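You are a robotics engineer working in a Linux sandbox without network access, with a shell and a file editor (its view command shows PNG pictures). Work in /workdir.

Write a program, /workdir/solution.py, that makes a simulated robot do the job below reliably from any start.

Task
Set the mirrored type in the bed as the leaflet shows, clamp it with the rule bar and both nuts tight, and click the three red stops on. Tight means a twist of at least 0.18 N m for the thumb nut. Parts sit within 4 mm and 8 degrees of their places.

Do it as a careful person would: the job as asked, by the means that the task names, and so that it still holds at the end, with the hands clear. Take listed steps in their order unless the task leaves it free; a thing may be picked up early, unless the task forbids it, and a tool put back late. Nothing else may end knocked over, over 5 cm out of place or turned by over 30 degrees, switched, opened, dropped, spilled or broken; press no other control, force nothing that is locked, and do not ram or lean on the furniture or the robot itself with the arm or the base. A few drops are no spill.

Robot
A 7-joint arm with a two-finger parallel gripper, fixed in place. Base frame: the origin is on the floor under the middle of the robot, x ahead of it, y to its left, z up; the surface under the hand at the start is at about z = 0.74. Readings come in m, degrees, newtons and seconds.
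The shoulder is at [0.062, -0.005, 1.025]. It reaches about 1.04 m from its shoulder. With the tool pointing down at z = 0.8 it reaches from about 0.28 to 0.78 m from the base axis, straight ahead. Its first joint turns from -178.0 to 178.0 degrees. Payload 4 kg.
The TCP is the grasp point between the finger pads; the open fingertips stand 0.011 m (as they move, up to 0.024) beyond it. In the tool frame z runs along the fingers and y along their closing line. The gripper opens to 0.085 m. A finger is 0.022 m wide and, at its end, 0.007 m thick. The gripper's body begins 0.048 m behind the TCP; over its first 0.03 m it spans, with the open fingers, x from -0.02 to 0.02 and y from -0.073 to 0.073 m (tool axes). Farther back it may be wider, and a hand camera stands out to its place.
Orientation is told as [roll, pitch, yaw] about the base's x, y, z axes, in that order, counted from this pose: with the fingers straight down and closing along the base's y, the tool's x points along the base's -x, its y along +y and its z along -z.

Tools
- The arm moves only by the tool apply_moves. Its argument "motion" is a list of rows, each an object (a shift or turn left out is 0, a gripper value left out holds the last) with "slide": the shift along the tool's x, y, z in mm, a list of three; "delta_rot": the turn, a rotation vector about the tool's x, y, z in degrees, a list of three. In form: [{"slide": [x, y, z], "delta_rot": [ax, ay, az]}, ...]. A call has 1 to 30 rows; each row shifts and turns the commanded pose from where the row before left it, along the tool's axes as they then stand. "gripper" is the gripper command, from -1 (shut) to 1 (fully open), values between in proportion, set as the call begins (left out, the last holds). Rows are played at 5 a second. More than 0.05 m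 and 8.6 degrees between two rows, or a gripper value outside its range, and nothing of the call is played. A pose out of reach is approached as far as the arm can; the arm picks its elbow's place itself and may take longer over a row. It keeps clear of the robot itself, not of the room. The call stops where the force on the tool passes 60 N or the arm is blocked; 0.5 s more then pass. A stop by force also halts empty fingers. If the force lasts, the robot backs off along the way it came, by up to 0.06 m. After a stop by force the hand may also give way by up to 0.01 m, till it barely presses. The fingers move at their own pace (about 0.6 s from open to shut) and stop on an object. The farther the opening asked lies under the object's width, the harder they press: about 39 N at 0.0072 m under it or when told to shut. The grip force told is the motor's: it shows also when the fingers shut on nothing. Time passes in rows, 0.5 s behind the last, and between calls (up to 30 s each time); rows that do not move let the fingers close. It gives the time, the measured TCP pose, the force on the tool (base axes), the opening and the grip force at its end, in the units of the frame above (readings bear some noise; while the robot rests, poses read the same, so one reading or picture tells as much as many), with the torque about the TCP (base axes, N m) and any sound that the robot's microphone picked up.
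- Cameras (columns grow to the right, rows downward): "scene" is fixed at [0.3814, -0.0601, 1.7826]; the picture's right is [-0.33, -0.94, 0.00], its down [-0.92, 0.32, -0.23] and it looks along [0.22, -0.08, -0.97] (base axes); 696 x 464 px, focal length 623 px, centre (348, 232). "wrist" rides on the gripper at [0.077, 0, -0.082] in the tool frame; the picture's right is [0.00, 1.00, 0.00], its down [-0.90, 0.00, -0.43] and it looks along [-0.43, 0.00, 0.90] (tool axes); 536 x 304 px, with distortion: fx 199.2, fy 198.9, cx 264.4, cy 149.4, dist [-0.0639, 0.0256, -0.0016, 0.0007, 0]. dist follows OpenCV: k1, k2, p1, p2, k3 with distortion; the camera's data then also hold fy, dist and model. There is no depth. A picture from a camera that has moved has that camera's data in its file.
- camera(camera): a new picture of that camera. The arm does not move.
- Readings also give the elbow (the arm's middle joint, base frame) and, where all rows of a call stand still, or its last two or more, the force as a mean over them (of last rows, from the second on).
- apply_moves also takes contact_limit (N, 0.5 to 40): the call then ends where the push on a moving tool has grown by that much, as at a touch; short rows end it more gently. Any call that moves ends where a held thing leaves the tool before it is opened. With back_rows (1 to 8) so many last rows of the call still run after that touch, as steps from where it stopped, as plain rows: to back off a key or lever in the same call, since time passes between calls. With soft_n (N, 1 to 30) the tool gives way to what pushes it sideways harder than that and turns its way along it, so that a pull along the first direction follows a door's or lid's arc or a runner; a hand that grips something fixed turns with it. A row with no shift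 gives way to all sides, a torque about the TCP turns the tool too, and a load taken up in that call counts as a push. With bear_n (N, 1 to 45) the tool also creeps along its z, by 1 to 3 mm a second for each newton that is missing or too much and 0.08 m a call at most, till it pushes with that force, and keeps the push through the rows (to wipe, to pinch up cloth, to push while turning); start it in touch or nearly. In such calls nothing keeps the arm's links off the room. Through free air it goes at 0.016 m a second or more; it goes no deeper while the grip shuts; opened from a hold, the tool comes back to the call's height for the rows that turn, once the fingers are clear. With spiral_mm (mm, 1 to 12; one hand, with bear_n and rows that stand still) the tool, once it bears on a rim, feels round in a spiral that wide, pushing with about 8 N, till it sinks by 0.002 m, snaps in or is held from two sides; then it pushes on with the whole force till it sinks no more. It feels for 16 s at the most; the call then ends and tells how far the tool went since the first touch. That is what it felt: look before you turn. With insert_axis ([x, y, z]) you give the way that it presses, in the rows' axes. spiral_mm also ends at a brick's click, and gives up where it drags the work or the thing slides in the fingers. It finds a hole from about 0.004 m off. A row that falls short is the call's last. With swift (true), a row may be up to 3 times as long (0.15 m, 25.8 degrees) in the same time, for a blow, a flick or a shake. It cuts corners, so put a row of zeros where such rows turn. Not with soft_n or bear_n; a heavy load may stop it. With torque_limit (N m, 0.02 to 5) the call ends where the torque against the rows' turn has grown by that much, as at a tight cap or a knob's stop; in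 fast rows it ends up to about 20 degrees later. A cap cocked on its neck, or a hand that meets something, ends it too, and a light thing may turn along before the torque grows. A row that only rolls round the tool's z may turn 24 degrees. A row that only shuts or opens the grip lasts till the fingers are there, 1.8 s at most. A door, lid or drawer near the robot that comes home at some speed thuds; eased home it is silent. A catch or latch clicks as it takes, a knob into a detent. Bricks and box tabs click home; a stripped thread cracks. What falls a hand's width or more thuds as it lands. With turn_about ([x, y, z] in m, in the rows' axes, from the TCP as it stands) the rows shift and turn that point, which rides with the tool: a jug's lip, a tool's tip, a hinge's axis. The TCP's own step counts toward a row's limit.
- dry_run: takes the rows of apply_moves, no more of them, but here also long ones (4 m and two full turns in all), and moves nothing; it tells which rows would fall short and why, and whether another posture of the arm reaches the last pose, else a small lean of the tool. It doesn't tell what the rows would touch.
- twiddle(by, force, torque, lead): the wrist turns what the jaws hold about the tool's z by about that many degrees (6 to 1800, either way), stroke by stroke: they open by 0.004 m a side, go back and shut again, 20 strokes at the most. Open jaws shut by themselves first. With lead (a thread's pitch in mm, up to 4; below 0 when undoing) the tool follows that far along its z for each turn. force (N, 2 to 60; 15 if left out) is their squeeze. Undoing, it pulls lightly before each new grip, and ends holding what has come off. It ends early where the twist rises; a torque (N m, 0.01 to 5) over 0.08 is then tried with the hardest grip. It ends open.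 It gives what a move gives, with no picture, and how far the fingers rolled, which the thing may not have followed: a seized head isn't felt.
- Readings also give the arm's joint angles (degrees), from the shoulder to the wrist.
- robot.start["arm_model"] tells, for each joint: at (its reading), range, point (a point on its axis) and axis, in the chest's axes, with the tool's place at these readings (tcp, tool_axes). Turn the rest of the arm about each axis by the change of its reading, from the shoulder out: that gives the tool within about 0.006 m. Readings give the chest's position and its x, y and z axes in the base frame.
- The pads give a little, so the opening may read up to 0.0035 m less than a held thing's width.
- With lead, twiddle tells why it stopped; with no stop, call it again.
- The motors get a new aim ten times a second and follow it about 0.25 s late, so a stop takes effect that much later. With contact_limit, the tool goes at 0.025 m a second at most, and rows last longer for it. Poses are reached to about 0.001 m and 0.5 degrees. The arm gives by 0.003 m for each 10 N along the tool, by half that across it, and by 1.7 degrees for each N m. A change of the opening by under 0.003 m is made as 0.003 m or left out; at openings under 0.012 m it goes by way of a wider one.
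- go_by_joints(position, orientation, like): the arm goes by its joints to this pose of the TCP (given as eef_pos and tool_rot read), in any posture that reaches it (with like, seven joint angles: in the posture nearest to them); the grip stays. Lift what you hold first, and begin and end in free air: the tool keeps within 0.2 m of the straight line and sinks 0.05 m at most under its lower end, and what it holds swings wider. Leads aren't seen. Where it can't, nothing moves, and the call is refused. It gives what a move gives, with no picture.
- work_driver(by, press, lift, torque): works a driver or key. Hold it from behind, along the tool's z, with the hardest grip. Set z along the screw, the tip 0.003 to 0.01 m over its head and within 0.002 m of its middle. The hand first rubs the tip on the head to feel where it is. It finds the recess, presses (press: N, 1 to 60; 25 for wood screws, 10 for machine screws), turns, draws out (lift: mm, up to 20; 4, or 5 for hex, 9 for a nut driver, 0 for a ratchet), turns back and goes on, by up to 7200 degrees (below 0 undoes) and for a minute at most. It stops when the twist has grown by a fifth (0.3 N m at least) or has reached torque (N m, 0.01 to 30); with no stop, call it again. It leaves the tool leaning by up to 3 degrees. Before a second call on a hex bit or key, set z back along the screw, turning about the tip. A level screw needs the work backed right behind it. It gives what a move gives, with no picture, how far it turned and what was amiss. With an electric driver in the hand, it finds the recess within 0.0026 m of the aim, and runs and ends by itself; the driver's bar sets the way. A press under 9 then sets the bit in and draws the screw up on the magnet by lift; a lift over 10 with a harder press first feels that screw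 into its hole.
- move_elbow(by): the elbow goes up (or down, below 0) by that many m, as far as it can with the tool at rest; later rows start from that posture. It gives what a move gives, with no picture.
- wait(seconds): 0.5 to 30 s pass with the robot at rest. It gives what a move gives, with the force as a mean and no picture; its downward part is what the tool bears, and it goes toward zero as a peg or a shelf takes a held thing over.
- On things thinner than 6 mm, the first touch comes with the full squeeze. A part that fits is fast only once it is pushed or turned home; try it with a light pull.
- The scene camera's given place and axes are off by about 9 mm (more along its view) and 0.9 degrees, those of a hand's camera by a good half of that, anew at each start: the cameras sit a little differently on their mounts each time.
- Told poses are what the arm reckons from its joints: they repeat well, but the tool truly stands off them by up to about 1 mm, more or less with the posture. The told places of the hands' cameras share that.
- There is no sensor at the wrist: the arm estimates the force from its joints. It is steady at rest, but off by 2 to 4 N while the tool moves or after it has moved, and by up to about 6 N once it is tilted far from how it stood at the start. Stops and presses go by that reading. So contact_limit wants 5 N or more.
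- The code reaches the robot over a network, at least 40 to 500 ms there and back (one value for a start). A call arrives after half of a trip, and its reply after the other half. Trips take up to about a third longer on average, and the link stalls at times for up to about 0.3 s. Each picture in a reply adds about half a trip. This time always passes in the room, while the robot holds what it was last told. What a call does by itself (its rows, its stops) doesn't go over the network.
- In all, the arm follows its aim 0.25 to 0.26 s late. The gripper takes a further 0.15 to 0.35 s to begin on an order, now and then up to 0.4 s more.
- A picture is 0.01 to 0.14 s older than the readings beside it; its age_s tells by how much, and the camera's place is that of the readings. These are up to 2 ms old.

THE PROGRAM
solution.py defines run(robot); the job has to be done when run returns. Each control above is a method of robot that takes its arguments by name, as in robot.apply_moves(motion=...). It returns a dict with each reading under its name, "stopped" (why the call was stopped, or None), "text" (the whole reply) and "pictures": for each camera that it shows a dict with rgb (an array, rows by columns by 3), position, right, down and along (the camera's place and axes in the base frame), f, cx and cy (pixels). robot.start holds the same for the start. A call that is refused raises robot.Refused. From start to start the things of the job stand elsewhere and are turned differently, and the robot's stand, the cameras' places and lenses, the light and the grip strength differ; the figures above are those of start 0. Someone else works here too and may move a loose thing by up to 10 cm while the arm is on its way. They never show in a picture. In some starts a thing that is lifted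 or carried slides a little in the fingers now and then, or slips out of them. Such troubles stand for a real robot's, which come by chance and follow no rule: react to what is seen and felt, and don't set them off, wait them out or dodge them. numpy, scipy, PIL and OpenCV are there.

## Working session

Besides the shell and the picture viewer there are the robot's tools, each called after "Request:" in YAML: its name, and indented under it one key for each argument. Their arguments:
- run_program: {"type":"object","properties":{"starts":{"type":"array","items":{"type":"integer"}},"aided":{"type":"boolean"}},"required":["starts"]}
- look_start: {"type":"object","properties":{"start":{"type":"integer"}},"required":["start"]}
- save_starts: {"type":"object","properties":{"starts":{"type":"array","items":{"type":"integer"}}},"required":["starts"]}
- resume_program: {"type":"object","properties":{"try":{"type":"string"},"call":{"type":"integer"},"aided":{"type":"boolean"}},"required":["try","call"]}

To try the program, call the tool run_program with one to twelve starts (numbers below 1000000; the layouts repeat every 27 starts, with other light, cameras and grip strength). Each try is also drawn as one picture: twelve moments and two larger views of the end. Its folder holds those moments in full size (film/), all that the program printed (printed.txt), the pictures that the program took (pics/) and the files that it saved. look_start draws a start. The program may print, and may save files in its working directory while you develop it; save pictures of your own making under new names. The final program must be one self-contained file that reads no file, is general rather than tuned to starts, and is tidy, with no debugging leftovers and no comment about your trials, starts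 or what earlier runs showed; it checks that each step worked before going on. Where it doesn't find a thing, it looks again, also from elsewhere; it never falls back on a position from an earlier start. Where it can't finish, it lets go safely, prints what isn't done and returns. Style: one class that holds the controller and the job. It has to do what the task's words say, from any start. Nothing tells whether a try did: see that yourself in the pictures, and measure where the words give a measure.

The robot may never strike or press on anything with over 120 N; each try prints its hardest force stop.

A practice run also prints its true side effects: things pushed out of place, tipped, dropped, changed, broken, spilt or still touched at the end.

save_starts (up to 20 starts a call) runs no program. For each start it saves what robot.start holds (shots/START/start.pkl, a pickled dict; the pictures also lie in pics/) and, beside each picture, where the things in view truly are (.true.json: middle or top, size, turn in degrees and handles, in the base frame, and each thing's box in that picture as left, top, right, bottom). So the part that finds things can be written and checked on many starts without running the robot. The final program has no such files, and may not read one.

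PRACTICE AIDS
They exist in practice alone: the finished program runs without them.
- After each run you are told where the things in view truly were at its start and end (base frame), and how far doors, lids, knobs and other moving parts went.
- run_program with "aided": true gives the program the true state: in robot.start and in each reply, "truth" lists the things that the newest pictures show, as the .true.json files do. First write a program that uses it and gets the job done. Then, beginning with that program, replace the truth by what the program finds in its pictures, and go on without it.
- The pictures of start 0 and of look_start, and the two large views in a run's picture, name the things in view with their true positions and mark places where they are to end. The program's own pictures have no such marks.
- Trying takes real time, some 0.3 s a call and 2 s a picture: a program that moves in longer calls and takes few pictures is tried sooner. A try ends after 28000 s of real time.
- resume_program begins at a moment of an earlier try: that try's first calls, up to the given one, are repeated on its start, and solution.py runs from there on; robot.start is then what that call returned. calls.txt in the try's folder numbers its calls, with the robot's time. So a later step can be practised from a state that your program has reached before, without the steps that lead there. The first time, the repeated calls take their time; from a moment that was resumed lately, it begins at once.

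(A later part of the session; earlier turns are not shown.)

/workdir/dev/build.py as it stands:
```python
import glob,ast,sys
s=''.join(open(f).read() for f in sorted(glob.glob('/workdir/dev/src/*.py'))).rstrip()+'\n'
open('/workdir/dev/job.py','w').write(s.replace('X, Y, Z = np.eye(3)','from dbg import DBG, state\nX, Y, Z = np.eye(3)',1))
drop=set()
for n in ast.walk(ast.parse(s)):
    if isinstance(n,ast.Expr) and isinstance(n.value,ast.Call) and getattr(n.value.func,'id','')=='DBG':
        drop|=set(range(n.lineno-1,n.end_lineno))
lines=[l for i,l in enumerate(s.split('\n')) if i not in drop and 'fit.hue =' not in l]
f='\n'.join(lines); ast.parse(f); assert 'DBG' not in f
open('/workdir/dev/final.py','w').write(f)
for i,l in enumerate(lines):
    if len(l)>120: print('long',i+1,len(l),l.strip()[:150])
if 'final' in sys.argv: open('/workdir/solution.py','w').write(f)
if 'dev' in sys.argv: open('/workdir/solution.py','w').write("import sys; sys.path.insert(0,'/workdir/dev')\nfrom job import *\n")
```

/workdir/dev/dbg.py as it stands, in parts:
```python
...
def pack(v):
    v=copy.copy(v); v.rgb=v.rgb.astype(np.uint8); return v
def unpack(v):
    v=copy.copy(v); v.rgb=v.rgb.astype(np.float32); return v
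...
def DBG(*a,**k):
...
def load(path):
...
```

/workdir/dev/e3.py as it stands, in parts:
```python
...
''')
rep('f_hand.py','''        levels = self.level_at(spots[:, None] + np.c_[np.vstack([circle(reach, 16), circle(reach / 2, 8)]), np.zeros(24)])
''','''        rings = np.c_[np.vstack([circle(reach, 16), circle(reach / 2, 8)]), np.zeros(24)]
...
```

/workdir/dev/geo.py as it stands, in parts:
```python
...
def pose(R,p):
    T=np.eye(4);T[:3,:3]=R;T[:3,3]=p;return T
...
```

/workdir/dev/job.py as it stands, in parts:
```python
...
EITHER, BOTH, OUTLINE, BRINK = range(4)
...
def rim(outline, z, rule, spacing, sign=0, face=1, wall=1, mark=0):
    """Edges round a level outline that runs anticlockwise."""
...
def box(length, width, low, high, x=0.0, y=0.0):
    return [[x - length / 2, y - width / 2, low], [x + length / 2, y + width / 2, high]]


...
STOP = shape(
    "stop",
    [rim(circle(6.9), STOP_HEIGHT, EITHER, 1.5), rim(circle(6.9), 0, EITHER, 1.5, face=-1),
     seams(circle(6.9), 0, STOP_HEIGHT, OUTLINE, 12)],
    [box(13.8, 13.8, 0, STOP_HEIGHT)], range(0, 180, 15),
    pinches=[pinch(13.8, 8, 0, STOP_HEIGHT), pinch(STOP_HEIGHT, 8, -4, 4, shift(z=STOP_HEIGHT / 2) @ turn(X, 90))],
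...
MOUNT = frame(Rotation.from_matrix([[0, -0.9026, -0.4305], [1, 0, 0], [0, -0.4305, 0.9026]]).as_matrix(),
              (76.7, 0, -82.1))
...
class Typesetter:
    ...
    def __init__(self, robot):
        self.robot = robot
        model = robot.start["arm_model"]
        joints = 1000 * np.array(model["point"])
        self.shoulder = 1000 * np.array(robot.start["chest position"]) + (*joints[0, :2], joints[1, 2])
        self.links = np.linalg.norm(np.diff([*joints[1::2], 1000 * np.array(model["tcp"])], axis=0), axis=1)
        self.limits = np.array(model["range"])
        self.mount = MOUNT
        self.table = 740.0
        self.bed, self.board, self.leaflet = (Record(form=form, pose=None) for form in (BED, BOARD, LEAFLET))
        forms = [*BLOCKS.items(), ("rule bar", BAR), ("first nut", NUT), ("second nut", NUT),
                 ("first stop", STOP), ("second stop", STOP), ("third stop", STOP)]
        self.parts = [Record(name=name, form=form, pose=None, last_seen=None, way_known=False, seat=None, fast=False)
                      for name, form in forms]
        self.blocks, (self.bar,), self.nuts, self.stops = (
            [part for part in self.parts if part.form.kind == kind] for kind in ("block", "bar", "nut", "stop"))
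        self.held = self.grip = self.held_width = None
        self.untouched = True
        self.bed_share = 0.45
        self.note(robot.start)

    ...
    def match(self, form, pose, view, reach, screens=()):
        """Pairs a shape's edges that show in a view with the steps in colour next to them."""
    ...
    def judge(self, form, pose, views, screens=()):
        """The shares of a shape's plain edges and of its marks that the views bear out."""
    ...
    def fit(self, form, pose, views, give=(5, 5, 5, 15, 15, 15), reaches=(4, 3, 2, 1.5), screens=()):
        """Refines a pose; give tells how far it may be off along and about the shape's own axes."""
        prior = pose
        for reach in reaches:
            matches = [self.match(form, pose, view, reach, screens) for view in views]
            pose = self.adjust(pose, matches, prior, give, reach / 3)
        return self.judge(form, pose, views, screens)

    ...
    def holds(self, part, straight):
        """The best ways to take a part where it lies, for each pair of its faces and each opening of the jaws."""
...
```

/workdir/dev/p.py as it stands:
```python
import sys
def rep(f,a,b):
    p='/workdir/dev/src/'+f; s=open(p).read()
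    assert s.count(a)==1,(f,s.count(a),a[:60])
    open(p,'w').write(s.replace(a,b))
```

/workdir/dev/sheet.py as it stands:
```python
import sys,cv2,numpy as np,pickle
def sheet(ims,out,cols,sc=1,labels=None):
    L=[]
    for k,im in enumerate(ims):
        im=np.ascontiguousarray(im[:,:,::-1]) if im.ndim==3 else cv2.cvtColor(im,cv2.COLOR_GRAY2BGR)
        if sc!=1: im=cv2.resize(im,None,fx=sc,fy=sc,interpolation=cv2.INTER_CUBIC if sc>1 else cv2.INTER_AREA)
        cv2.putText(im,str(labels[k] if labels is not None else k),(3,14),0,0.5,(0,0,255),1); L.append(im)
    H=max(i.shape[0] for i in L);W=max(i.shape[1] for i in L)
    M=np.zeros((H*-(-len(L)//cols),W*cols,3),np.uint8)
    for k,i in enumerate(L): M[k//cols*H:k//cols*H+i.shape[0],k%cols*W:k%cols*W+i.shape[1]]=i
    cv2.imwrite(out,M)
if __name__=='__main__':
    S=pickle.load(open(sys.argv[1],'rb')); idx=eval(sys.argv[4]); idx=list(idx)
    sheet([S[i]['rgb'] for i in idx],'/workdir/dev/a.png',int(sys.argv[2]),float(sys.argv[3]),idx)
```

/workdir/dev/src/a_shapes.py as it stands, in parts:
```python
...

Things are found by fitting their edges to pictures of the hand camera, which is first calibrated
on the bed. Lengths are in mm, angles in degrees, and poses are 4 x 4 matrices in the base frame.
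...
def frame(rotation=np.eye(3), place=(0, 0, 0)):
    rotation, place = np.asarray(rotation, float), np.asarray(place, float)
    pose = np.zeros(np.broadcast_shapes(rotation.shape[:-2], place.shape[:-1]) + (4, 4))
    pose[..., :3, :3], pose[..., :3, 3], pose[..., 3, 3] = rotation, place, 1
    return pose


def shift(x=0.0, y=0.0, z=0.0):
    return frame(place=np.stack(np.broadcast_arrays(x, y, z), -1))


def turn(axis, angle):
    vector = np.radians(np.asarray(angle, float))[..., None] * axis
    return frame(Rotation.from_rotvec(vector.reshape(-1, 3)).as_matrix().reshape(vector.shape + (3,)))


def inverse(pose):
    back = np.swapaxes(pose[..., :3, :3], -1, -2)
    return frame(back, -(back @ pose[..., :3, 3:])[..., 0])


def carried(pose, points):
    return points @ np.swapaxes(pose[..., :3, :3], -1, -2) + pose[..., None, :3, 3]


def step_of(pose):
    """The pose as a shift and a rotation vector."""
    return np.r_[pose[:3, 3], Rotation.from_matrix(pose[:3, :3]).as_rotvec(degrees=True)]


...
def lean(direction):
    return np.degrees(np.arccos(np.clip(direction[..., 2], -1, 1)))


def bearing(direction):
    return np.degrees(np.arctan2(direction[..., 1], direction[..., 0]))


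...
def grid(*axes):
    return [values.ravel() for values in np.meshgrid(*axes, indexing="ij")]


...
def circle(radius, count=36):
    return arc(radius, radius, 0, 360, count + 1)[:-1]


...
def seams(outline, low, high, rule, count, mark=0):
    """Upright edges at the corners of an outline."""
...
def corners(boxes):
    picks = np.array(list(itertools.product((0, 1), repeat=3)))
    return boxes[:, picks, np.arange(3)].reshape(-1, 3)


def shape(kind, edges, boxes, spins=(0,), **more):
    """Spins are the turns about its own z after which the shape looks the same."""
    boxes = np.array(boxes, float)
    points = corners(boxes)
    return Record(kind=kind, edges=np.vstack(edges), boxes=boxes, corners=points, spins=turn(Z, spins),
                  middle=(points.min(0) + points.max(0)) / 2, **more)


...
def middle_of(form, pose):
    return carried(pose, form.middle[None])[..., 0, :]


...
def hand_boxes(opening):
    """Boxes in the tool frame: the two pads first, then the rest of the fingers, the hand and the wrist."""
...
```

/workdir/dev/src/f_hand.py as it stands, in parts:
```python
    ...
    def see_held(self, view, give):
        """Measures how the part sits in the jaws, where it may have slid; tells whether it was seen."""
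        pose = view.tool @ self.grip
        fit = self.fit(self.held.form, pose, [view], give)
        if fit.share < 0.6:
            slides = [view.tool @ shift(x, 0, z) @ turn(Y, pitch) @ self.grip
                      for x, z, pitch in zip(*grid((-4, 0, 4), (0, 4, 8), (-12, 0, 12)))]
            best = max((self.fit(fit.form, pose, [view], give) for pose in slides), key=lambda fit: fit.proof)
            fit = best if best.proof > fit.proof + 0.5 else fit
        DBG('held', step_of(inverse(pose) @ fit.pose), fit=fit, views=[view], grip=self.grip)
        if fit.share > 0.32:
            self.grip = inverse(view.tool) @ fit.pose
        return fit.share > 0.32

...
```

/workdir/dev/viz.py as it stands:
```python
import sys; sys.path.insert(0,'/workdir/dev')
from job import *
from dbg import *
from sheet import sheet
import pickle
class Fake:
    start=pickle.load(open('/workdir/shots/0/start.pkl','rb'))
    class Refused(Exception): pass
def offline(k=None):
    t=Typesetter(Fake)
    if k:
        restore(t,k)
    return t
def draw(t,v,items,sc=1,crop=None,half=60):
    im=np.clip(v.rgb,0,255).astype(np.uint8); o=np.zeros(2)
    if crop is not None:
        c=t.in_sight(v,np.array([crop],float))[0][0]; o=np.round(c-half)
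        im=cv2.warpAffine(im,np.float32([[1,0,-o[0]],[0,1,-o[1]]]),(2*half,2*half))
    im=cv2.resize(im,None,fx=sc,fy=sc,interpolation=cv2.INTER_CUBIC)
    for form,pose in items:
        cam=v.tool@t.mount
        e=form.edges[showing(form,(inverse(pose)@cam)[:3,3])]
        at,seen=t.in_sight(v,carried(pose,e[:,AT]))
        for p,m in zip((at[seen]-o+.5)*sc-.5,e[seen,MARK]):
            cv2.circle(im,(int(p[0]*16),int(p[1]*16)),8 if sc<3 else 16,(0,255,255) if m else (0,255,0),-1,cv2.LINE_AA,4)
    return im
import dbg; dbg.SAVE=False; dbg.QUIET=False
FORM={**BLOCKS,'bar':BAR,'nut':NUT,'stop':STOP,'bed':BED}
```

View /workdir/runs/020_start130/pics/000_scene.png

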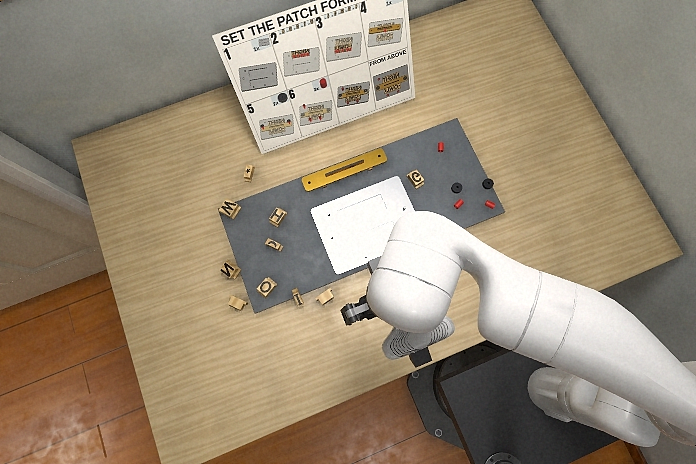

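```bash
cd /workdir/dev; python - <<'E'
import pickle,numpy as np,cv2
tiles=[]
for s in range(27):
    st=pickle.load(open(f'../shots/{s}/start.pkl','rb')); p=st['pictures']['scene']
    # ortho map at z=.74 : x from -0.3..1.5 (up), y from -1.1..1.1 (left)
    xs=np.linspace(1.4,-0.1,150); ys=np.linspace(1.1,-1.0,210)
    X,Y=np.meshgrid(xs,ys,indexing='ij'); P=np.dstack([X,Y,np.full(X.shape,.74)])-p['position']
    d=P@np.array(p['along']); u=P@np.array(p['right'])/d*p['f']+p['cx']; v=P@np.array(p['down'])/d*p['f']+p['cy']
    im=cv2.GaussianBlur(p['rgb'],(0,0),1.5); im=cv2.remap(im,u.astype(np.float32),v.astype(np.float32),cv2.INTER_LINEAR)
    for y in (-0.5,0,0.5): c=int((1.1-y)*100); im[::3,c]=(255,0,0)
    for x in (0,0.5,1): r=int((1.4-x)*100); im[r,::3]=(255,0,0)
    im=np.ascontiguousarray(im); cv2.putText(im,str(s),(3,14),0,.5,(255,255,0),1); tiles.append(im)
tiles+=[tiles[0]*0]*3
cv2.imwrite('a.png',np.vstack([np.hstack(tiles[i:i+6]) for i in range(0,30,6)])[...,::-1])
E
```

```text
(no output)
```

View /workdir/dev/a.png

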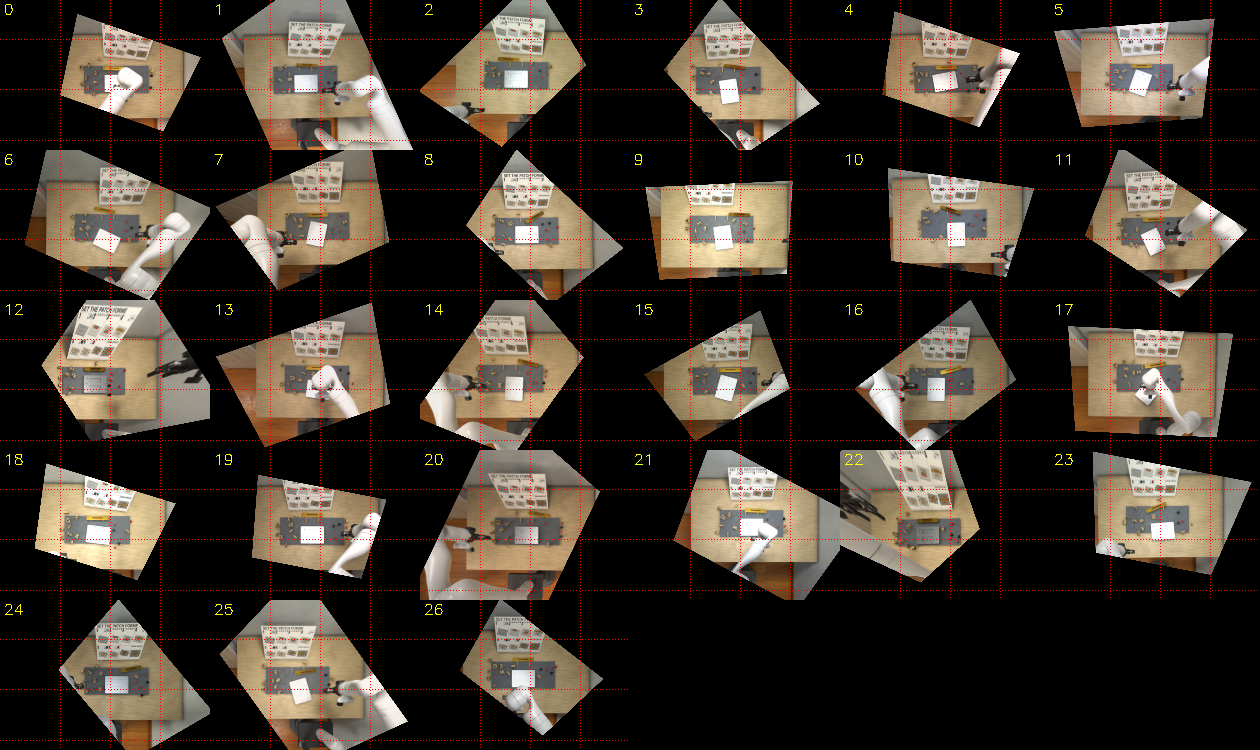

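```bash
cd /workdir/dev; cat > t2.py <<'E'
from viz import *
import json,glob
def ray(j,u,v): return np.array(j['along'])+np.array(j['right'])*(u-j['cx'])/j['f']+np.array(j['down'])*(v-j['cy'])/j['f']
j=json.load(open('../runs/020_start130/pics/000_scene.json')); print(j['position'])
for name,(u,v),z in (('near right',(682,254),.74),('far right',(530,0),.74),('far left',(72,140),.74),('left',(160,462),.74)):
    r=ray(j,u,v); p=np.array(j['position']); print(name,p+r*(z-p[2])/r[2])
for run in sorted(glob.glob('../runs/020_*')):
    L=load(run); st=[k['state'] for a,k in L if 'state' in k][0]; by=st['board'][1,3]
    W=[]
    for f in sorted(glob.glob(run+'/pics/*_wrist.json')):
        j=json.load(open(f)); cam=frame(np.transpose([j['right'],j['down'],j['along']]),1000*np.array(j['position'])); tool=cam@inverse(MOUNT)
        pts=carried(tool,corners(hand_boxes(85))); W.append((pts[:,1].min(),f[-13:-10],(tool@shift(z=-309))[1,3]))
    W.sort(); print(run[-3:],st['board'][:2,3].round(),round(bearing(st['board'][:3,0])),[(round(w[0]-by),w[1],round(w[2]-by)) for w in W[:3]])
E
python t2.py
```

```text
[0.3222, 0.3742, 1.7554]
near right [ 0.19 -0.42  0.74]
far right [ 0.95 -0.42  0.74]
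far left [1.03 0.83 0.74]
left [0.23 0.84 0.74]
108 [593. -75.] 0 [(-543, '99_', -469), (-515, '11_', -442), (-506, '80_', -430)]
113 [643. 175.] 0 [(-665, '22_', -599), (-571, '13_', -502), (-560, '27_', -494)]
115 [643.  26.] 0 [(-613, '86_', -537), (-537, '52_', -468), (-509, '04_', -438)]
116 [593.  25.] 0 [(-557, '78_', -488), (-550, '45_', -476), (-535, '45_', -445)]
119 [593.  75.] 0 [(-544, '46_', -454), (-511, '04_', -440), (-468, '32_', -391)]
121 [593.  26.] 0 [(-581, '11_', -506), (-555, '75_', -487), (-533, '42_', -444)]
123 [592. 125.] 0 [(-586, '57_', -521), (-533, '44_', -443), (-500, '03_', -428)]
124 [593.  75.] 0 [(-545, '93_', -481), (-535, '42_', -446), (-529, '89_', -466)]
126 [593. 125.] 0 [(-592, '73_', -526), (-538, '55_', -470), (-538, '43_', -449)]
128 [593.  25.] 0 [(-552, '36_', -478), (-550, '60_', -475), (-542, '44_', -451)]
130 [592. 225.] 0 [(-663, '23_', -594), (-577, '83_', -510), (-543, '48_', -453)]
131 [693.  25.] 0 [(-541, '99_', -473), (-540, '46_', -472), (-518, '29_', -449)]
```

```bash
cd /workdir/dev; python - <<'E'
import glob,re,numpy as np
for run in sorted(glob.glob('../runs/020_*')):
    seqs=[];cur=[]
    for l in open(run+'/dbg.txt'):
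        if l.startswith('press'):
            m=re.match(r'press (\S+) (\d+) \[(.*?)\] \[(.*?)\]',l); cur.append((m[1],np.array(m[3].split(),float),np.array(m[4].split(),float)))
        elif cur: seqs.append(cur); cur=[]
    print(run[-3:],' | '.join('%s F%.0f(max%.0f) sink%.1f'%(c[-1][0],c[-1][1][2],max(x[1][2] for x in c),c[0][2][2]-c[-1][2][2]) for c in seqs))
E
grep -h '^held.*stop' ../runs/020_*/dbg.txt | awk '{print}' | grep ' 7[89][0-9]' | grep -v 't[89][0-9]' | sed 's/held //' | cut -c1-110 | sort -k3 | awk '{ if ($0 ~ /-[2-9]\.[0-9]* +[-0-9]/ || 1) print }' | python -c "
import sys,re,numpy as np
for l in sys.stdin:
    v=np.array(re.match(r'\[(.*?)\]',l)[1].split(),float)
    if np.linalg.norm(v[:3])>1.8: print(l.strip())
"
cat > t3.py <<'E'
from viz import *
L=load('../runs/020_start131'); st=[k['state'] for a,k in L if 'state' in k][-1]; t=offline(st)
H=[(a,k) for a,k in L if a[0]=='held' and k['form']=='stop' and abs(a[1][2])>3]
ims=[]
for a,k in H:
    v=k['views'][0]; p0=v.tool@k['grip']; f0=t.fit(STOP,p0,[v],(3,.3,.7,.3,3,.3)); print(step_of(inverse(p0)@f0.pose),f0.share,f0.proof, step_of(k['grip']))
    c=middle_of(STOP,p0)
    ims+=[draw(t,v,[],5,c,32),draw(t,v,[(STOP,p0)],5,c,32),draw(t,v,[(STOP,f0.pose)],5,c,32),draw(t,v,[(STOP,k['pose'])],5,c,32)]
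cv2.imwrite('a.png',np.vstack([np.hstack(ims[i:i+4]) for i in range(0,len(ims),4)])[...,::-1])
E
python t3.py
```

```text
108 snap F16(max16) sink1.0 | snap F19(max19) sink1.0 | snap F18(max18) sink1.5
113 snap F17(max17) sink1.1 | snap F16(max16) sink1.2 | snap F18(max18) sink1.2
115 snap F17(max18) sink1.0 | snap F16(max16) sink1.3
116 snap F16(max16) sink1.2 | snap F19(max19) sink1.3 | snap F14(max14) sink1.2
119 None F23(max23) sink6.1 | snap F28(max28) sink9.0 | snap F19(max19) sink1.4 | snap F18(max18) sink0.9
121 snap F16(max16) sink2.1 | snap F14(max14) sink1.3 | snap F20(max20) sink1.2
123 snap F16(max16) sink1.2 | snap F17(max17) sink0.9 | snap F15(max15) sink1.0
124 snap F14(max14) sink1.1 | None F23(max23) sink1.9 | snap F14(max14) sink3.2 | snap F15(max15) sink1.0
126 snap F18(max18) sink1.1 | snap F15(max15) sink1.6 | snap F16(max16) sink0.7
128 snap F17(max17) sink1.6 | snap F17(max17) sink1.3 | snap F18(max18) sink1.2
130 snap F17(max17) sink1.3 | snap F19(max19) sink1.3 | snap F17(max17) sink1.3
131 snap F16(max16) sink1.5 | None F23(max23) sink2.5 | None F40(max40) sink9.1 | None F22(max22) sink5.7 | None F40(max40) sink9.6
[ -1.14   0.09  -3.58   0.01 -10.59   0.  ] stop [479.2 -39.3 790.8] y-0 t11 p3.3 s0.59 m0.00 n66
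[ 0.6   0.27 -3.11  0.72 -2.32  0.35] stop [ 488.  -229.7  786.3] y-120 t2 p3.4 s0.60 m0.00 n66
[-10.38  -0.51  -3.11  -0.93  22.33   0.09] stop [ 539.2 -316.9  784.8] y160 t22 p3.7 s0.65 m0.00 n63
[-10.38   0.79  -3.39   1.24  22.02   0.11] stop [614.7 -73.7 785.4] y-159 t22 p4.2 s0.72 m0.00 n58
[-11.81  -0.42  -3.42  -0.74  24.09   0.17] stop [ 524.9 -332.8  784.1] y160 t24 p4.3 s0.73 m0.00 n60
[ 2.98  0.22 -3.86 -0.05  1.63  0.  ] stop [477.1 194.  791.9] y-91 t2 p3.1 s0.57 m0.00 n66
[ 2.86  0.24 -4.05 -0.03  2.7  -0.  ] stop [611.2  90.2 791.5] y-103 t3 p3.6 s0.65 m0.00 n56
[ 1.09  0.26 -1.86  0.8  -5.77  0.17] stop [ 623.2 -200.2  786.4] y-120 t6 p4.3 s0.71 m0.00 n66
[ 0.58  0.32 -1.77  1.37 -3.75  0.11] stop [517.4  -0.4 786.9] y-80 t4 p3.6 s0.63 m0.00 n64
[ 2.17  0.36 -3.78 -0.06  2.47 -0.  ] stop [618.4  51.6 789.9] y-86 t2 p3.1 s0.60 m0.00 n56
[ 0.35  0.42 -2.29  1.27 -4.1  -1.  ] stop [ 563.5 -274.8  786.7] y179 t4 p3.9 s0.67 m0.00 n65
[ 2.37  0.42 -3.96 -0.1   2.98  0.  ] stop [549.3 193.2 793.2] y-91 t3 p3.7 s0.67 m0.00 n56
[ 0.47  0.62 -1.73  0.82 -2.18  0.3 ] stop [ 659.1 -125.9  788.7] y-180 t2 p3.8 s0.70 m0.00 n50
[ 3.59 -0.04 -3.95  0.    2.94 -0.  ] stop [549.3 -32.6 791.5] y173 t3 p3.4 s0.60 m0.00 n67
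[ 2.13 -0.05 -7.77  0.04  2.37 -0.  ] stop [560.6  38.4 789.4] y173 t2 p3.4 s0.60 m0.00 n67
[-1.08 -0.52 -1.61 -2.21  0.49 -0.49] stop [623.5 -59.3 785.4] y-160 t2 p4.0 s0.68 m0.00 n63
[-1.01  0.46 -1.62  0.85  0.81 -0.54] stop [ 532.4 -196.5  787.9] y59 t1 p3.9 s0.67 m0.00 n66
[-0.87  0.12 -1.86 -0.23 -0.1   0.37] stop [ 593.3 -175.2  786.5] y-180 t0 p3.6 s0.64 m0.00 n63
[-0.94 -0.59 -2.01 -1.12 -0.86  1.06] stop [ 533.7 -198.7  786.5] y-119 t2 p4.3 s0.74 m0.00 n56
[-0.51  0.77 -2.02  2.8  -1.52 -0.45] stop [ 564.  -260.4  787.1] y180 t3 p3.8 s0.66 m0.00 n61
[-0.79  0.53 -2.3   1.31 -0.88  0.08] stop [567.6 -33.3 786.7] y-100 t2 p3.9 s0.70 m0.00 n54
[-2.9  -0.42 -3.81  0.09 -3.03 -0.  ] stop [491.6   1.2 792.5] y4 t3 p3.1 s0.60 m0.00 n55
[-1.63  0.07 -3.95  0.04 -2.28 -0.  ] stop [608.6   5.4 791.5] y-90 t3 p3.6 s0.63 m0.00 n66
[-2.33 -0.02 -3.96 -0.01 -1.85 -0.  ] stop [479.  -39.2 791.9] y-0 t2 p3.6 s0.63 m0.00 n66
[-3.03 -0.26 -4.    0.05 -0.89  0.  ] stop [453.5 187.9 791.9] y-16 t1 p3.3 s0.61 m0.00 n56
[-3.03 -0.37 -4.03  0.08 -1.96  0.  ] stop [531.   31.7 791.1] y74 t2 p3.3 s0.60 m0.00 n65
[-2.65 -0.02 -4.08  0.02 -1.04 -0.  ] stop [ 480.4 -111.3  791.4] y-0 t1 p3.9 s0.66 m0.00 n66
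[-2.93 -0.27 -4.17  0.04 -3.58  0.  ] stop [462.7  50.6 791.4] y74 t4 p3.8 s0.65 m0.00 n66
[-4.27  1.07 -7.5   2.71  2.35  0.02] stop [ 595.1 -118.3  781.3] y140 t4 p4.0 s0.68 m0.00 n66
[-0.25 -0.04 -0.36  0.02  1.2  -0.  ] 0.4906046472521303 2.3961986522275813 [   0.2     0.     29.77   -0.   -180.     -0.  ]
[-0.63 -0.01 -0.28 -0.02  0.18  0.  ] 0.48417027829154147 2.3282188246454525 [   0.05   -0.     29.27 -180.     -0.     -0.  ]
```

View /workdir/dev/a.png

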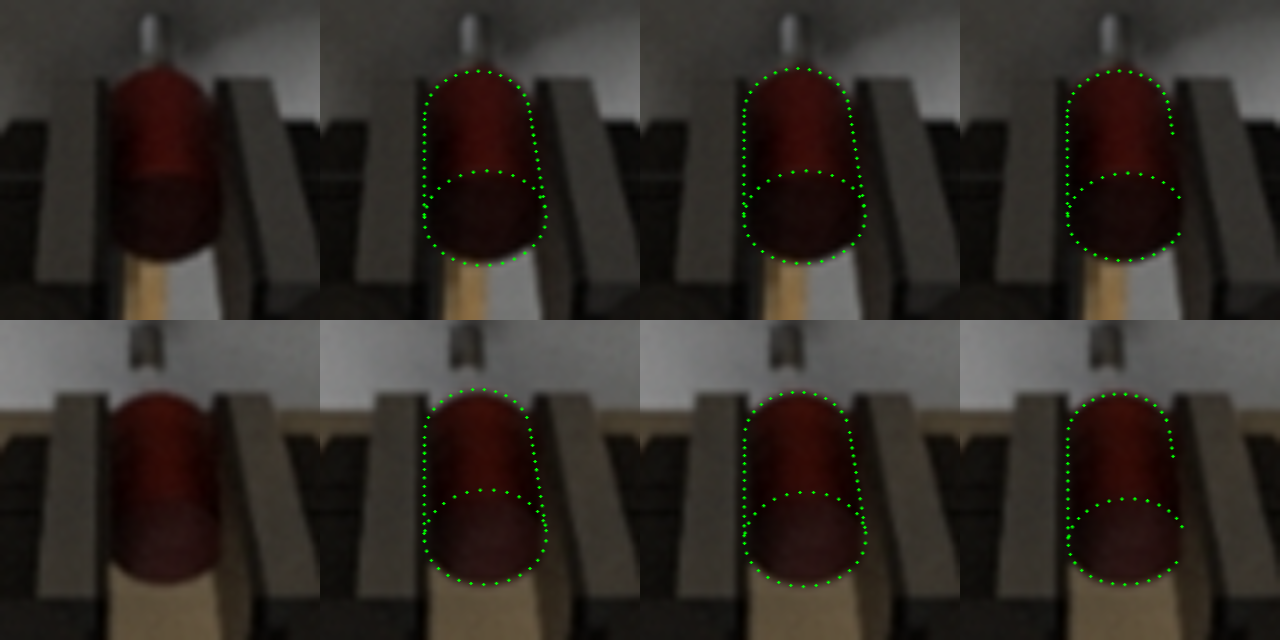

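```bash
cd /workdir/dev; grep -H -A2 '^held.* 2[24]\.[0-9]* .*stop' ../runs/020_*/dbg.txt | cut -c10-150; cat > t3.py <<'E'
from viz import *
import glob
ims=[]
for run in sorted(glob.glob('../runs/020_*')):
  if ' 22.' not in open(run+'/dbg.txt').read() and ' 24.' not in open(run+'/dbg.txt').read(): continue
  L=load(run); st=[k['state'] for a,k in L if 'state' in k][-1]; t=offline(st)
  H=[(a,k) for a,k in L if a[0]=='held' and k['form']=='stop' and abs(a[1][4])>20]
  for a,k in H:
    v=k['views'][0]; p0=v.tool@k['grip']; f0=t.fit(STOP,p0,[v],(2,2,2,4,4,4)); print(run,step_of(inverse(p0)@f0.pose),f0.share,f0.proof, step_of(k['grip']))
    c=middle_of(STOP,p0)
    ims+=[draw(t,v,[],4,c,32),draw(t,v,[(STOP,p0)],4,c,32),draw(t,v,[(STOP,f0.pose)],4,c,32),draw(t,v,[(STOP,k['pose'])],4,c,32)]
cv2.imwrite('a.png',np.vstack([np.hstack(ims[i:i+4]) for i in range(0,len(ims),4)])[...,::-1])
E
python t3.py
```

```text
20_start108/dbg.txt:held [-11.81  -0.42  -3.42  -0.74  24.09   0.17] stop [ 524.9 -332.8  784.1] y160 t24 p4.3 s0.73 m0.00 n60
20_start108/dbg.txt-put -1.6 [ 0.3 -1.8  1.9]
20_start108/dbg.txt-hover second stop [-0.07 -0.11  0.   -0.41  0.46 -0.02] 0 stop [ 518.3 -330.3  758.5] y160 t1 p-1.1 s0.09 m0.00 n66

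20_start108/dbg.txt:held [-10.38  -0.51  -3.11  -0.93  22.33   0.09] stop [ 539.2 -316.9  784.8] y160 t22 p3.7 s0.65 m0.00 n63
20_start108/dbg.txt-put -1.1 [-0.2 -2.   2.4]
20_start108/dbg.txt-hover third stop [-0.3   0.3  -0.17  0.93 -0.24  0.01] 0 stop [ 533.  -315.2  758.4] y160 t1 p-0.8 s0.12 m0.00 n67

20_start124/dbg.txt:held [-10.38   0.79  -3.39   1.24  22.02   0.11] stop [614.7 -73.7 785.4] y-159 t22 p4.2 s0.72 m0.00 n58
20_start124/dbg.txt-put -0.5 [-0.3 -2.1  1.3]
20_start124/dbg.txt-hover first stop [ 1.6  -0.68  0.25  1.45  0.59  0.04] 0 stop [606.3 -74.7 759.5] y-160 t2 p-0.4 s0.18 m0.00 n67
../runs/020_start108 [-0.99  0.02 -1.01  0.46  0.16  0.01] 0.5794638944802103 3.1589693105073717 [ -8.99   0.    31.28   0.   120.     0.  ]
../runs/020_start108 [-0.08  0.3  -1.71  1.37 -0.98 -0.04] 0.5637352967836678 3.0057025053798783 [ -8.39   0.    31.77   0.   120.     0.  ]
../runs/020_start124 [-0.46  0.24 -1.74  0.83 -0.99  0.03] 0.5852307642798905 3.2092437158620957 [ -8.62   0.    31.22   0.   120.     0.  ]
```

View /workdir/dev/a.png

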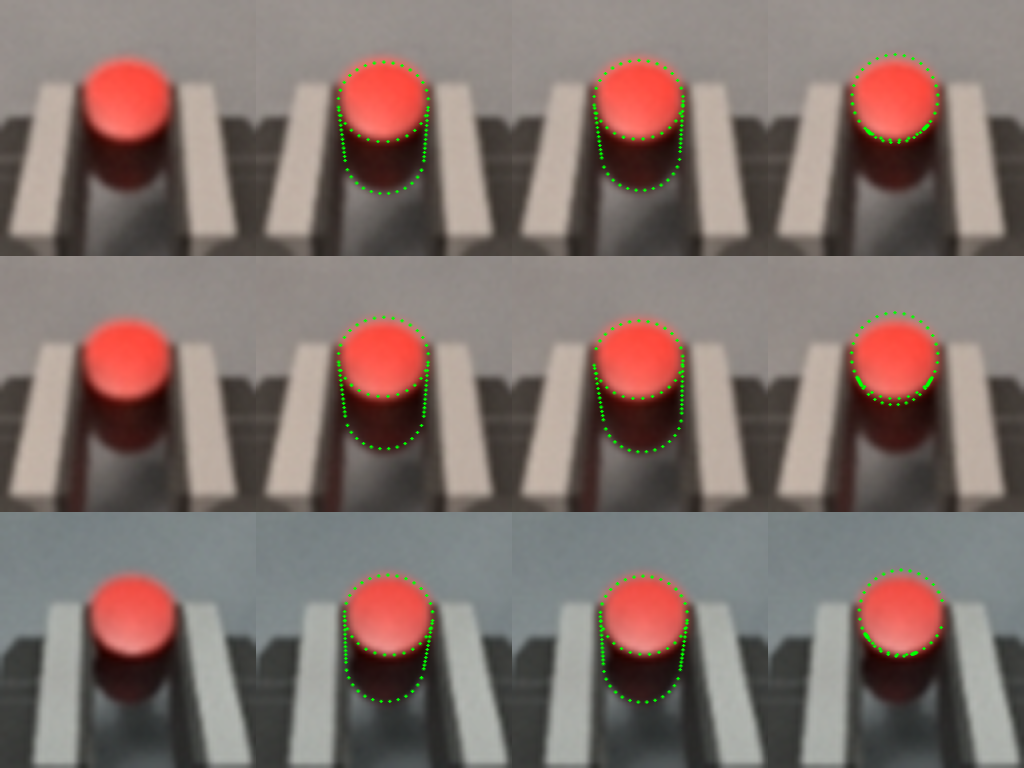

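```bash
cd /workdir/dev; cat > t4.py <<'E'
from viz import *
import glob,sys
rows=[]
for run in sorted(glob.glob('../runs/018_*')+glob.glob('../runs/020_*')):
  L=load(run); st=[k['state'] for a,k in L if 'state' in k][-1]; t=offline(st)
  for a,k in L:
    if a[0]!='held': continue
    form=FORM[k['form']]; v=k['views'][0]; p0=v.tool@k['grip']
    rows.append((run[-12:],k['form'],st['mount'],pack(v),k['grip'],k['pose']))
pickle.dump(rows,open('held.pkl','wb')); print(len(rows))
t=offline()
for run,name,t.mount,v,grip,got in rows:
    v=unpack(v); form=FORM[name]; p0=v.tool@grip
    d=step_of(inverse(p0)@got); dm=inverse(v.tool)[:3,:3]@(middle_of(form,got)-middle_of(form,p0))
    if name!='stop' and (np.linalg.norm(dm)>2.2 or np.linalg.norm(d[3:])>5):
        f0=t.fit(form,p0,[v],(3,.3,.7,.3,3,.3)); f1=t.judge(form,got,[v])
        print(run,name,'plain s%.2f p%.1f'%(f0.share,f0.proof),'got s%.2f p%.1f'%(f1.share,f1.proof),dm.round(1),d[3:].round(0))
E
python t4.py
```

```text
536
018_start100 G plain s0.58 p3.2 got s0.64 p3.6 [-2.3 -0.   0.4] [-1.  2. -0.]
018_start102 H plain s0.68 p5.1 got s0.68 p5.2 [1.2 0.4 0.9] [ 1.  7. -0.]
/018_start91 I plain s0.50 p2.9 got s0.69 p5.0 [ 3.8 -0.3  1.6] [ -0. -14.  -0.]
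/018_start91 I plain s0.41 p2.0 got s0.67 p4.8 [ 0.9 -0.1  3.5] [-1.  1.  0.]
/018_start91 bar plain s0.77 p5.9 got s0.81 p6.3 [ 2.1 -0.7 -1.1] [ 0. -1. -0.]
020_start113 star plain s0.58 p3.2 got s0.65 p4.1 [-3.1  0.1  3.1] [-0.  1. -0.]
020_start121 L plain s0.29 p0.7 got s0.65 p4.6 [0.4 0.1 4.1] [-1. -0.  1.]
020_start121 L plain s0.47 p2.7 got s0.62 p4.3 [-0.4 -0.   4.5] [0. 1. 0.]
020_start124 W plain s0.44 p2.7 got s0.54 p4.1 [-0.5 -0.   4.5] [-0.  1.  0.]
020_start128 I plain s0.38 p1.6 got s0.57 p3.5 [-1.7 -0.  -0. ] [-0.  5.  0.]
020_start131 bar plain s0.62 p4.3 got s0.71 p5.5 [-0.9  0.3  4.9] [0. 1. 0.]
```

```bash
cd /workdir/dev; cat > e4.py <<'E'
from p import rep
s=open('src/f_hand.py').read()
i=s.index('        pose = view.tool @ self.grip\n        fit = self.fit(self.held.form'); j=s.index("        DBG('held'")
rep('f_hand.py',s[i:j],'''        form, pose = self.held.form, view.tool @ self.grip

        def credit(fit):
            """A single view can't tell a slide along its rays, so one has to be paid for with proof."""
            slide = (middle_of(form, fit.pose) - middle_of(form, pose)) @ view.tool[:3, :3]
            turned = np.linalg.norm(step_of(inverse(pose) @ fit.pose)[3:])
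            return fit.proof - abs(slide) @ (0.3, 0.3, 0.15) - 0.06 * turned

        depths, pitches = grid((0, 4, 8), (0, -12, 12))
        guesses = view.tool @ shift(z=depths) @ turn(Y, pitches) @ self.grip
        fit = max((self.fit(form, guess, [view], give) for guess in guesses), key=credit)
''')
E
python e4.py; python build.py; cat > t5.py <<'E'
from viz import *
import dbg,job
rows=pickle.load(open('held.pkl','rb')); t=offline(); job.DBG=lambda *a,**k:None
S={}
for run,name,t.mount,v,grip,got in rows:
    v=unpack(v); form=FORM[name]; p0=v.tool@grip
    t.held=Record(form=form); t.grip=grip
    upright=lean(p0[:3,2])<3 and lean(-v.tool[:3,2])<3
    ok=t.see_held(v,(3,.3,.7,.3,3,.3) if upright else (2,2,2,4,4,4)); new=v.tool@t.grip
    f=lambda got:(inverse(v.tool)[:3,:3]@(middle_of(form,got)-middle_of(form,p0)),step_of(inverse(p0)@got)[3:])
    (dm,d),(dm0,d0)=f(new),f(got)
    if upright: S.setdefault(form.kind,[]).append(np.r_[dm,d[1]])
    if not ok or np.linalg.norm(dm)>2.2 or np.linalg.norm(d)>5 or (name!='stop' and np.linalg.norm(dm0)>2.2):
        print(run,name,ok,upright,dm.round(1),d.round(0),'was',dm0.round(1),d0.round(0))
for k,v in S.items(): print(k,len(v),np.median(v,0),np.median(abs(v-np.median(v,0)),0)*1.5)
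E
python t5.py
```

```text
018_start100 G True False [-2.3 -0.   0.4] [-1.  2. -0.] was [-2.3 -0.   0.4] [-1.  2. -0.]
018_start102 H True False [0.9 0.4 1.3] [ 1.  7. -0.] was [1.2 0.4 0.9] [ 1.  7. -0.]
/018_start91 I True True [ 3.5 -0.3  2. ] [ -0. -15.  -0.] was [ 3.8 -0.3  1.6] [ -0. -14.  -0.]
/018_start91 I True False [ 0.9 -0.1  3.5] [-1.  1.  0.] was [ 0.9 -0.1  3.5] [-1.  1.  0.]
/018_start91 bar True False [ 2.1 -0.7 -1.1] [ 0. -1. -0.] was [ 2.1 -0.7 -1.1] [ 0. -1. -0.]
/018_start91 bar True True [-0.1 -0.4  2.6] [ 0. -0.  0.] was [-0.3 -0.3  1.3] [0. 1. 0.]
020_start108 stop True False [-2.1 -0.   1.7] [ 1. -0. -2.] was [-2.1 -0.   1.7] [ 1. -0. -2.]
020_start113 star True True [-0.1  0.3  0.1] [-0.  2.  0.] was [-3.1  0.1  3.1] [-0.  1. -0.]
020_start113 stop True False [-1.9 -0.1  1.8] [-1. -5.  0.] was [-1.9 -0.1  1.8] [-1. -5.  0.]
020_start113 stop True False [-1.5  0.3  2. ] [ 1. -1.  0.] was [-1.5  0.3  2. ] [ 1. -1.  0.]
020_start116 stop True False [-1.8  0.2  1.5] [ 1. -4. -1.] was [-1.8  0.2  1.5] [ 1. -4. -1.]
020_start116 stop True False [-1.7  0.1  0.9] [ 1. -6.  0.] was [-1.7  0.1  0.9] [ 1. -6.  0.]
020_start121 L True False [0.4 0.1 4.1] [-1. -0.  1.] was [0.4 0.1 4.1] [-1. -0.  1.]
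020_start121 L True True [-0.4 -0.   4.5] [0. 1. 0.] was [-0.4 -0.   4.5] [0. 1. 0.]
020_start121 stop True False [-2.8  0.1  1.4] [ 1. -2.  0.] was [-2.8  0.1  1.4] [ 1. -2.  0.]
020_start121 stop True True [-0.   0.1  4.3] [-0.  1. -0.] was [-2.6 -0.1  7.8] [ 0.  2. -0.]
020_start124 W True True [-0.5 -0.   4.5] [-0.  1.  0.] was [-0.5 -0.   4.5] [-0.  1.  0.]
020_start126 L True True [-0.5  0.1  3.6] [ 0. -1.  0.] was [ 0.9 -0.   1.3] [ 0. -0.  0.]
020_start128 bar True True [-0.2 -0.   3.1] [-0.  0.  0.] was [-0.1  0.1  0.5] [-0. -1.  0.]
020_start128 stop True False [-1.2 -0.4  2. ] [-1. -1.  1.] was [-1.2 -0.4  2. ] [-1. -1.  1.]
020_start131 star True False [-1.2  0.2  2.3] [-0. -1.  0.] was [-1.1  0.2  1. ] [-1.  3.  1.]
020_start131 bar True True [ 0.1 -0.   4.1] [0. 0. 0.] was [ 0.5 -0.3  0.7] [ 0. -2. -0.]
020_start131 bar True False [-0.3  0.4  3.2] [1. 2. 0.] was [0.1 0.  0.3] [ 0. -0.  0.]
020_start131 bar True False [-0.9  0.3  4.9] [0. 1. 0.] was [-0.9  0.3  4.9] [0. 1. 0.]
020_start131 stop True False [-2.3  0.4  0.2] [ 3. -4.  0.] was [-2.3  0.4  0.2] [ 3. -4.  0.]
block 241 [-0.22  0.07  0.23  0.05] [0.31 0.1  0.26 0.88]
bar 52 [ 0.01  0.05 -0.02 -0.05] [0.13 0.09 0.25 0.22]
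nut 49 [-0.3   0.05  0.27  0.6 ] [0.35 0.07 0.2  0.9 ]
stop 41 [-0.37  0.08  0.36  0.18] [0.43 0.18 0.17 1.79]
```

```bash
cd /workdir/runs; C() { sed 's/np.float[0-9]*//g; s/array//' | cut -c1-130; }; for r in 020_start128 020_start131; do echo $r; sed -n '/DONE moon/,/DONE rule/p' $r/dbg.txt | grep -v '^sits [^r]\|^peak' | C; done; sed -n '/DONE W/,/DONE L/p' 020_start126/dbg.txt | C
```

```text
020_start128
DONE moon 675.8
bed [ 0.17 -0.01  0.09  0.    0.1   0.01] 0.8 577
hover rule bar [-0.74 -0.4   0.23  0.24 -0.28  0.12] 0 bar [765.2 -94.4 748.9] y80 t0 p7.9 s0.81 m0.81 n180
closed [-0.68 -0.07  0.02  0.04  0.23  0.08] 4.8 5
held [ 0.28  0.08 -0.51 -0.12 -1.41  0.28] bar [553.   24.7 799.9] y91 t1 p5.2 s0.70 m0.77 n113
bed [ 0.04 -0.02 -0.02 -0.    0.    0.  ] 0.8 99
lowered 2.0 [ 0.24 -0.3  -2.04 -0.01 -0.51 -0.08] [-1.1 -0.8  2.6]
spiral [ 0.64  1.4  -1.93  1.39 -0.41  0.12] stopped in row 3: it sank and bears again, or is held from two sides; the commanded p
held [ 0.21 -0.04 -0.41 -0.08 -0.69  0.02] bar [553.6  25.  798.8] y90 t1 p5.5 s0.73 m0.78 n113
bed [-0.13 -0.2  -0.21 -0.    0.   -0.01] 0.77 99
lowered 1.5 [ 0.88 -0.38 -1.5  -0.02 -0.8  -0.12] [-0.6 -0.1  3. ]
held [ 0.07  0.1   0.17 -0.02 -0.31  0.06] bar [553.2  24.  773. ] y91 t1 p5.0 s0.68 m0.74 n112
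sits rule bar [-0.01 -0.47 -0.11 -0.6   0.13 -0.  ] bar [553.4  24.4 771.3] y90 t1 p6.4 s0.74 m0.81 n154
DONE rule bar 760.8
020_start131
DONE moon 678.3
bed [ 0.08 -0.1   0.12 -0.07 -0.09  0.12] 0.62 604
regrasp rule bar ((2.7), 5, (30.0), ([618., 205., 748.]), (0.0))
hover rule bar [-0.64  0.93  1.02  0.91  0.18  0.23] 0 bar [807.   36.7 764.9] y111 t1 p8.8 s0.87 m0.89 n182
closed [ 0.21 -0.27 -0.27 -0.11 -0.07  0.05] 4.8 5
held [-0.02  0.12  1.54  0.39 -0.15  0.14] bar [617.9 204.8 787.3] y-60 t1 p6.8 s0.83 m0.79 n118
put 0.2 [-0.4 -0.1 -2. ]
hover rule bar [ 0.82 -0.36  0.87 -0.96 -0.46  0.49] 0 bar [618.7 204.3 757.4] y-60 t1 p8.4 s0.85 m0.83 n181
closed [-0.11 -0.39  0.24  0.   -0.2   0.2 ] 4.8 5
held [-0.14 -0.26 -0.74  0.09 -2.32 -0.12] bar [569.4 -28.3 799.3] y-86 t3 p4.7 s0.65 m0.71 n117
bed [-0.22 -0.07 -0.14  0.   -0.   -0.09] 0.66 124
lowered 3.5 [ 0.49  0.46 -3.46  0.26  0.26  0.08] [-0.5 -0.9 -3.4]
spiral [ 0.4  -2.06 -3.85 -1.34  0.26  0.08] stopped in row 3: it sank and bears again, or is held from two sides; the commanded p
held [ 0.62 -0.   -0.29  0.11 -2.21 -0.07] bar [570.2 -28.6 799. ] y-86 t2 p4.7 s0.65 m0.71 n115
bed [-0.34 -0.2  -0.04  0.   -0.    0.02] 0.65 125
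lowered 3.2 [ 0.42  0.3  -3.17 -0.17 -1.45  0.32] [ 0.9 -1.1 -2.7]
spiral [ 0.42 -2.01 -3.46 -1.67 -1.55  0.3 ] stopped in row 3: it sank and bears again, or is held from two sides; the commanded p
held [-0.06  0.04 -0.31  0.05 -0.46  0.06] bar [570.8 -28.4 798.5] y-86 t1 p4.5 s0.63 m0.71 n116
bed [ 0.01 -0.28  0.03  0.    0.   -0.03] 0.67 124
lowered 3.3 [ 0.5   0.24 -3.22 -0.1  -0.81  0.01] [ 0.3 -0.9 -1.8]
spiral [ 1.28 -0.59 -2.15 -0.13 -0.81 -0.89] stopped in row 3: it sank and bears again, or is held from two sides; the commanded p
held [ 0.3   0.36 -4.92  0.41  0.88  0.25] bar [619.8 204.4 783. ] y-60 t1 p5.5 s0.71 m0.69 n120
put 0.2 [ 0.  -1.  -3.8]
hover rule bar [ 0.04 -0.29  0.6  -0.77 -0.39  0.03] 0 bar [618.2 204.9 757.1] y-60 t1 p8.4 s0.84 m0.83 n183
closed [ 0.08 -0.54  0.34  0.   -0.2   0.3 ] 4.8 5
held [-0.2  -0.06  0.12  0.07  0.35  0.12] bar [569.9 -28.8 798.7] y94 t1 p5.3 s0.70 m0.69 n116
bed [ 0.17 -0.28  0.15 -0.   -0.    0.03] 0.54 91
lowered 0.1 [ 0.52 -0.03 -0.07  0.08 -0.14 -0.07] [ 0.3 -2.2 -3.4]
held [ 0.03 -0.03 -0.07 -0.01  0.09 -0.01] bar [569.8 -29.1 770.8] y94 t0 p5.0 s0.67 m0.66 n116
sits rule bar [-0.56  0.28  0.03  0.02 -0.09  0.17] bar [569.6 -29.1 770.7] y94 t0 p7.0 s0.76 m0.75 n171
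DONE rule bar 861.2
DONE W 666.0
hover L [ 0.16 -0.12  0.04 -1.22 -0.68  0.49] 3.6 L [592.3 472.3 749. ] y162 t1 p5.9 s0.74 m0.85 n123
closed [-0.23 -0.32 -0.38 -0.    0.16 -0.13] 32.0 32
held [ 0.96  0.05 -1.33  0.05 -0.33  0.13] L [572.   81.7 792.4] y84 t1 p4.9 s0.67 m0.61 n112
bed [-0.22  0.03  0.04 -0.    0.    0.01] 0.63 144
lowered 1.3 [-0.02 -0.52 -1.31 -0.14  0.34  0.31] [-0.2 -1.7  4.9]
closed up [ 1.09 -0.25  1.16  0.06 -0.24 -0.31] [ 0.4 -3.3  3.3]
sits L [ 0.4  -0.26  0.09  0.21 -1.12  0.16] L [573.8  81.2 766.8] y84 t1 p5.2 s0.73 m0.81 n96
DONE L 707.4
```

```bash
cd /workdir/dev; cat > t6.py <<'E'
from viz import *
import glob,job
# stop size
data=[]
for run in sorted(glob.glob('../runs/020_*'))[:8]:
  L=load(run); st=[k['state'] for a,k in L if 'state' in k][-1]
  data+=[(st['mount'],k['views'],k['pose']) for a,k in L if a[0]=='bore'][:3]
t=offline()
for r in (6.6,6.75,6.9):
  row=[]
  for h in (19.8,20.15,20.5):
    S=shape("stop",[rim(circle(r),h,EITHER,1.5),rim(circle(r),0,EITHER,1.5,face=-1),seams(circle(r),0,h,OUTLINE,12)],[box(2*r,2*r,0,h)])
    sh=[]
    for t.mount,views,pose in data: sh.append(t.fit(S,pose,views).share)
    row.append(np.mean(sh))
  print(r,np.round(row,3).tolist())
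L=load('../runs/020_start115'); st=[k['state'] for a,k in L if 'state' in k][-1]; t=offline(st); t.opening=30
p=t.stops[2]; p.pose=[k['pose'] for a,k in L if a[0]=='bore'][-1]
print(step_of(inverse(t.board.pose)@p.pose), t.table, t.board.pose[:3,3])
print([(h.width,h.opening,len(h.costs),h.costs[0]) for h in t.holds(p,False)])
E
python t6.py
```

```text
6.6 [0.745, 0.763, 0.773]
6.75 [0.759, 0.771, 0.774]
6.9 [0.747, 0.749, 0.747]
[-148.65 -271.87   -2.43  -82.81  -60.41  -84.03] 739.8327169989287 [643.28  25.53 749.  ]
[]
```

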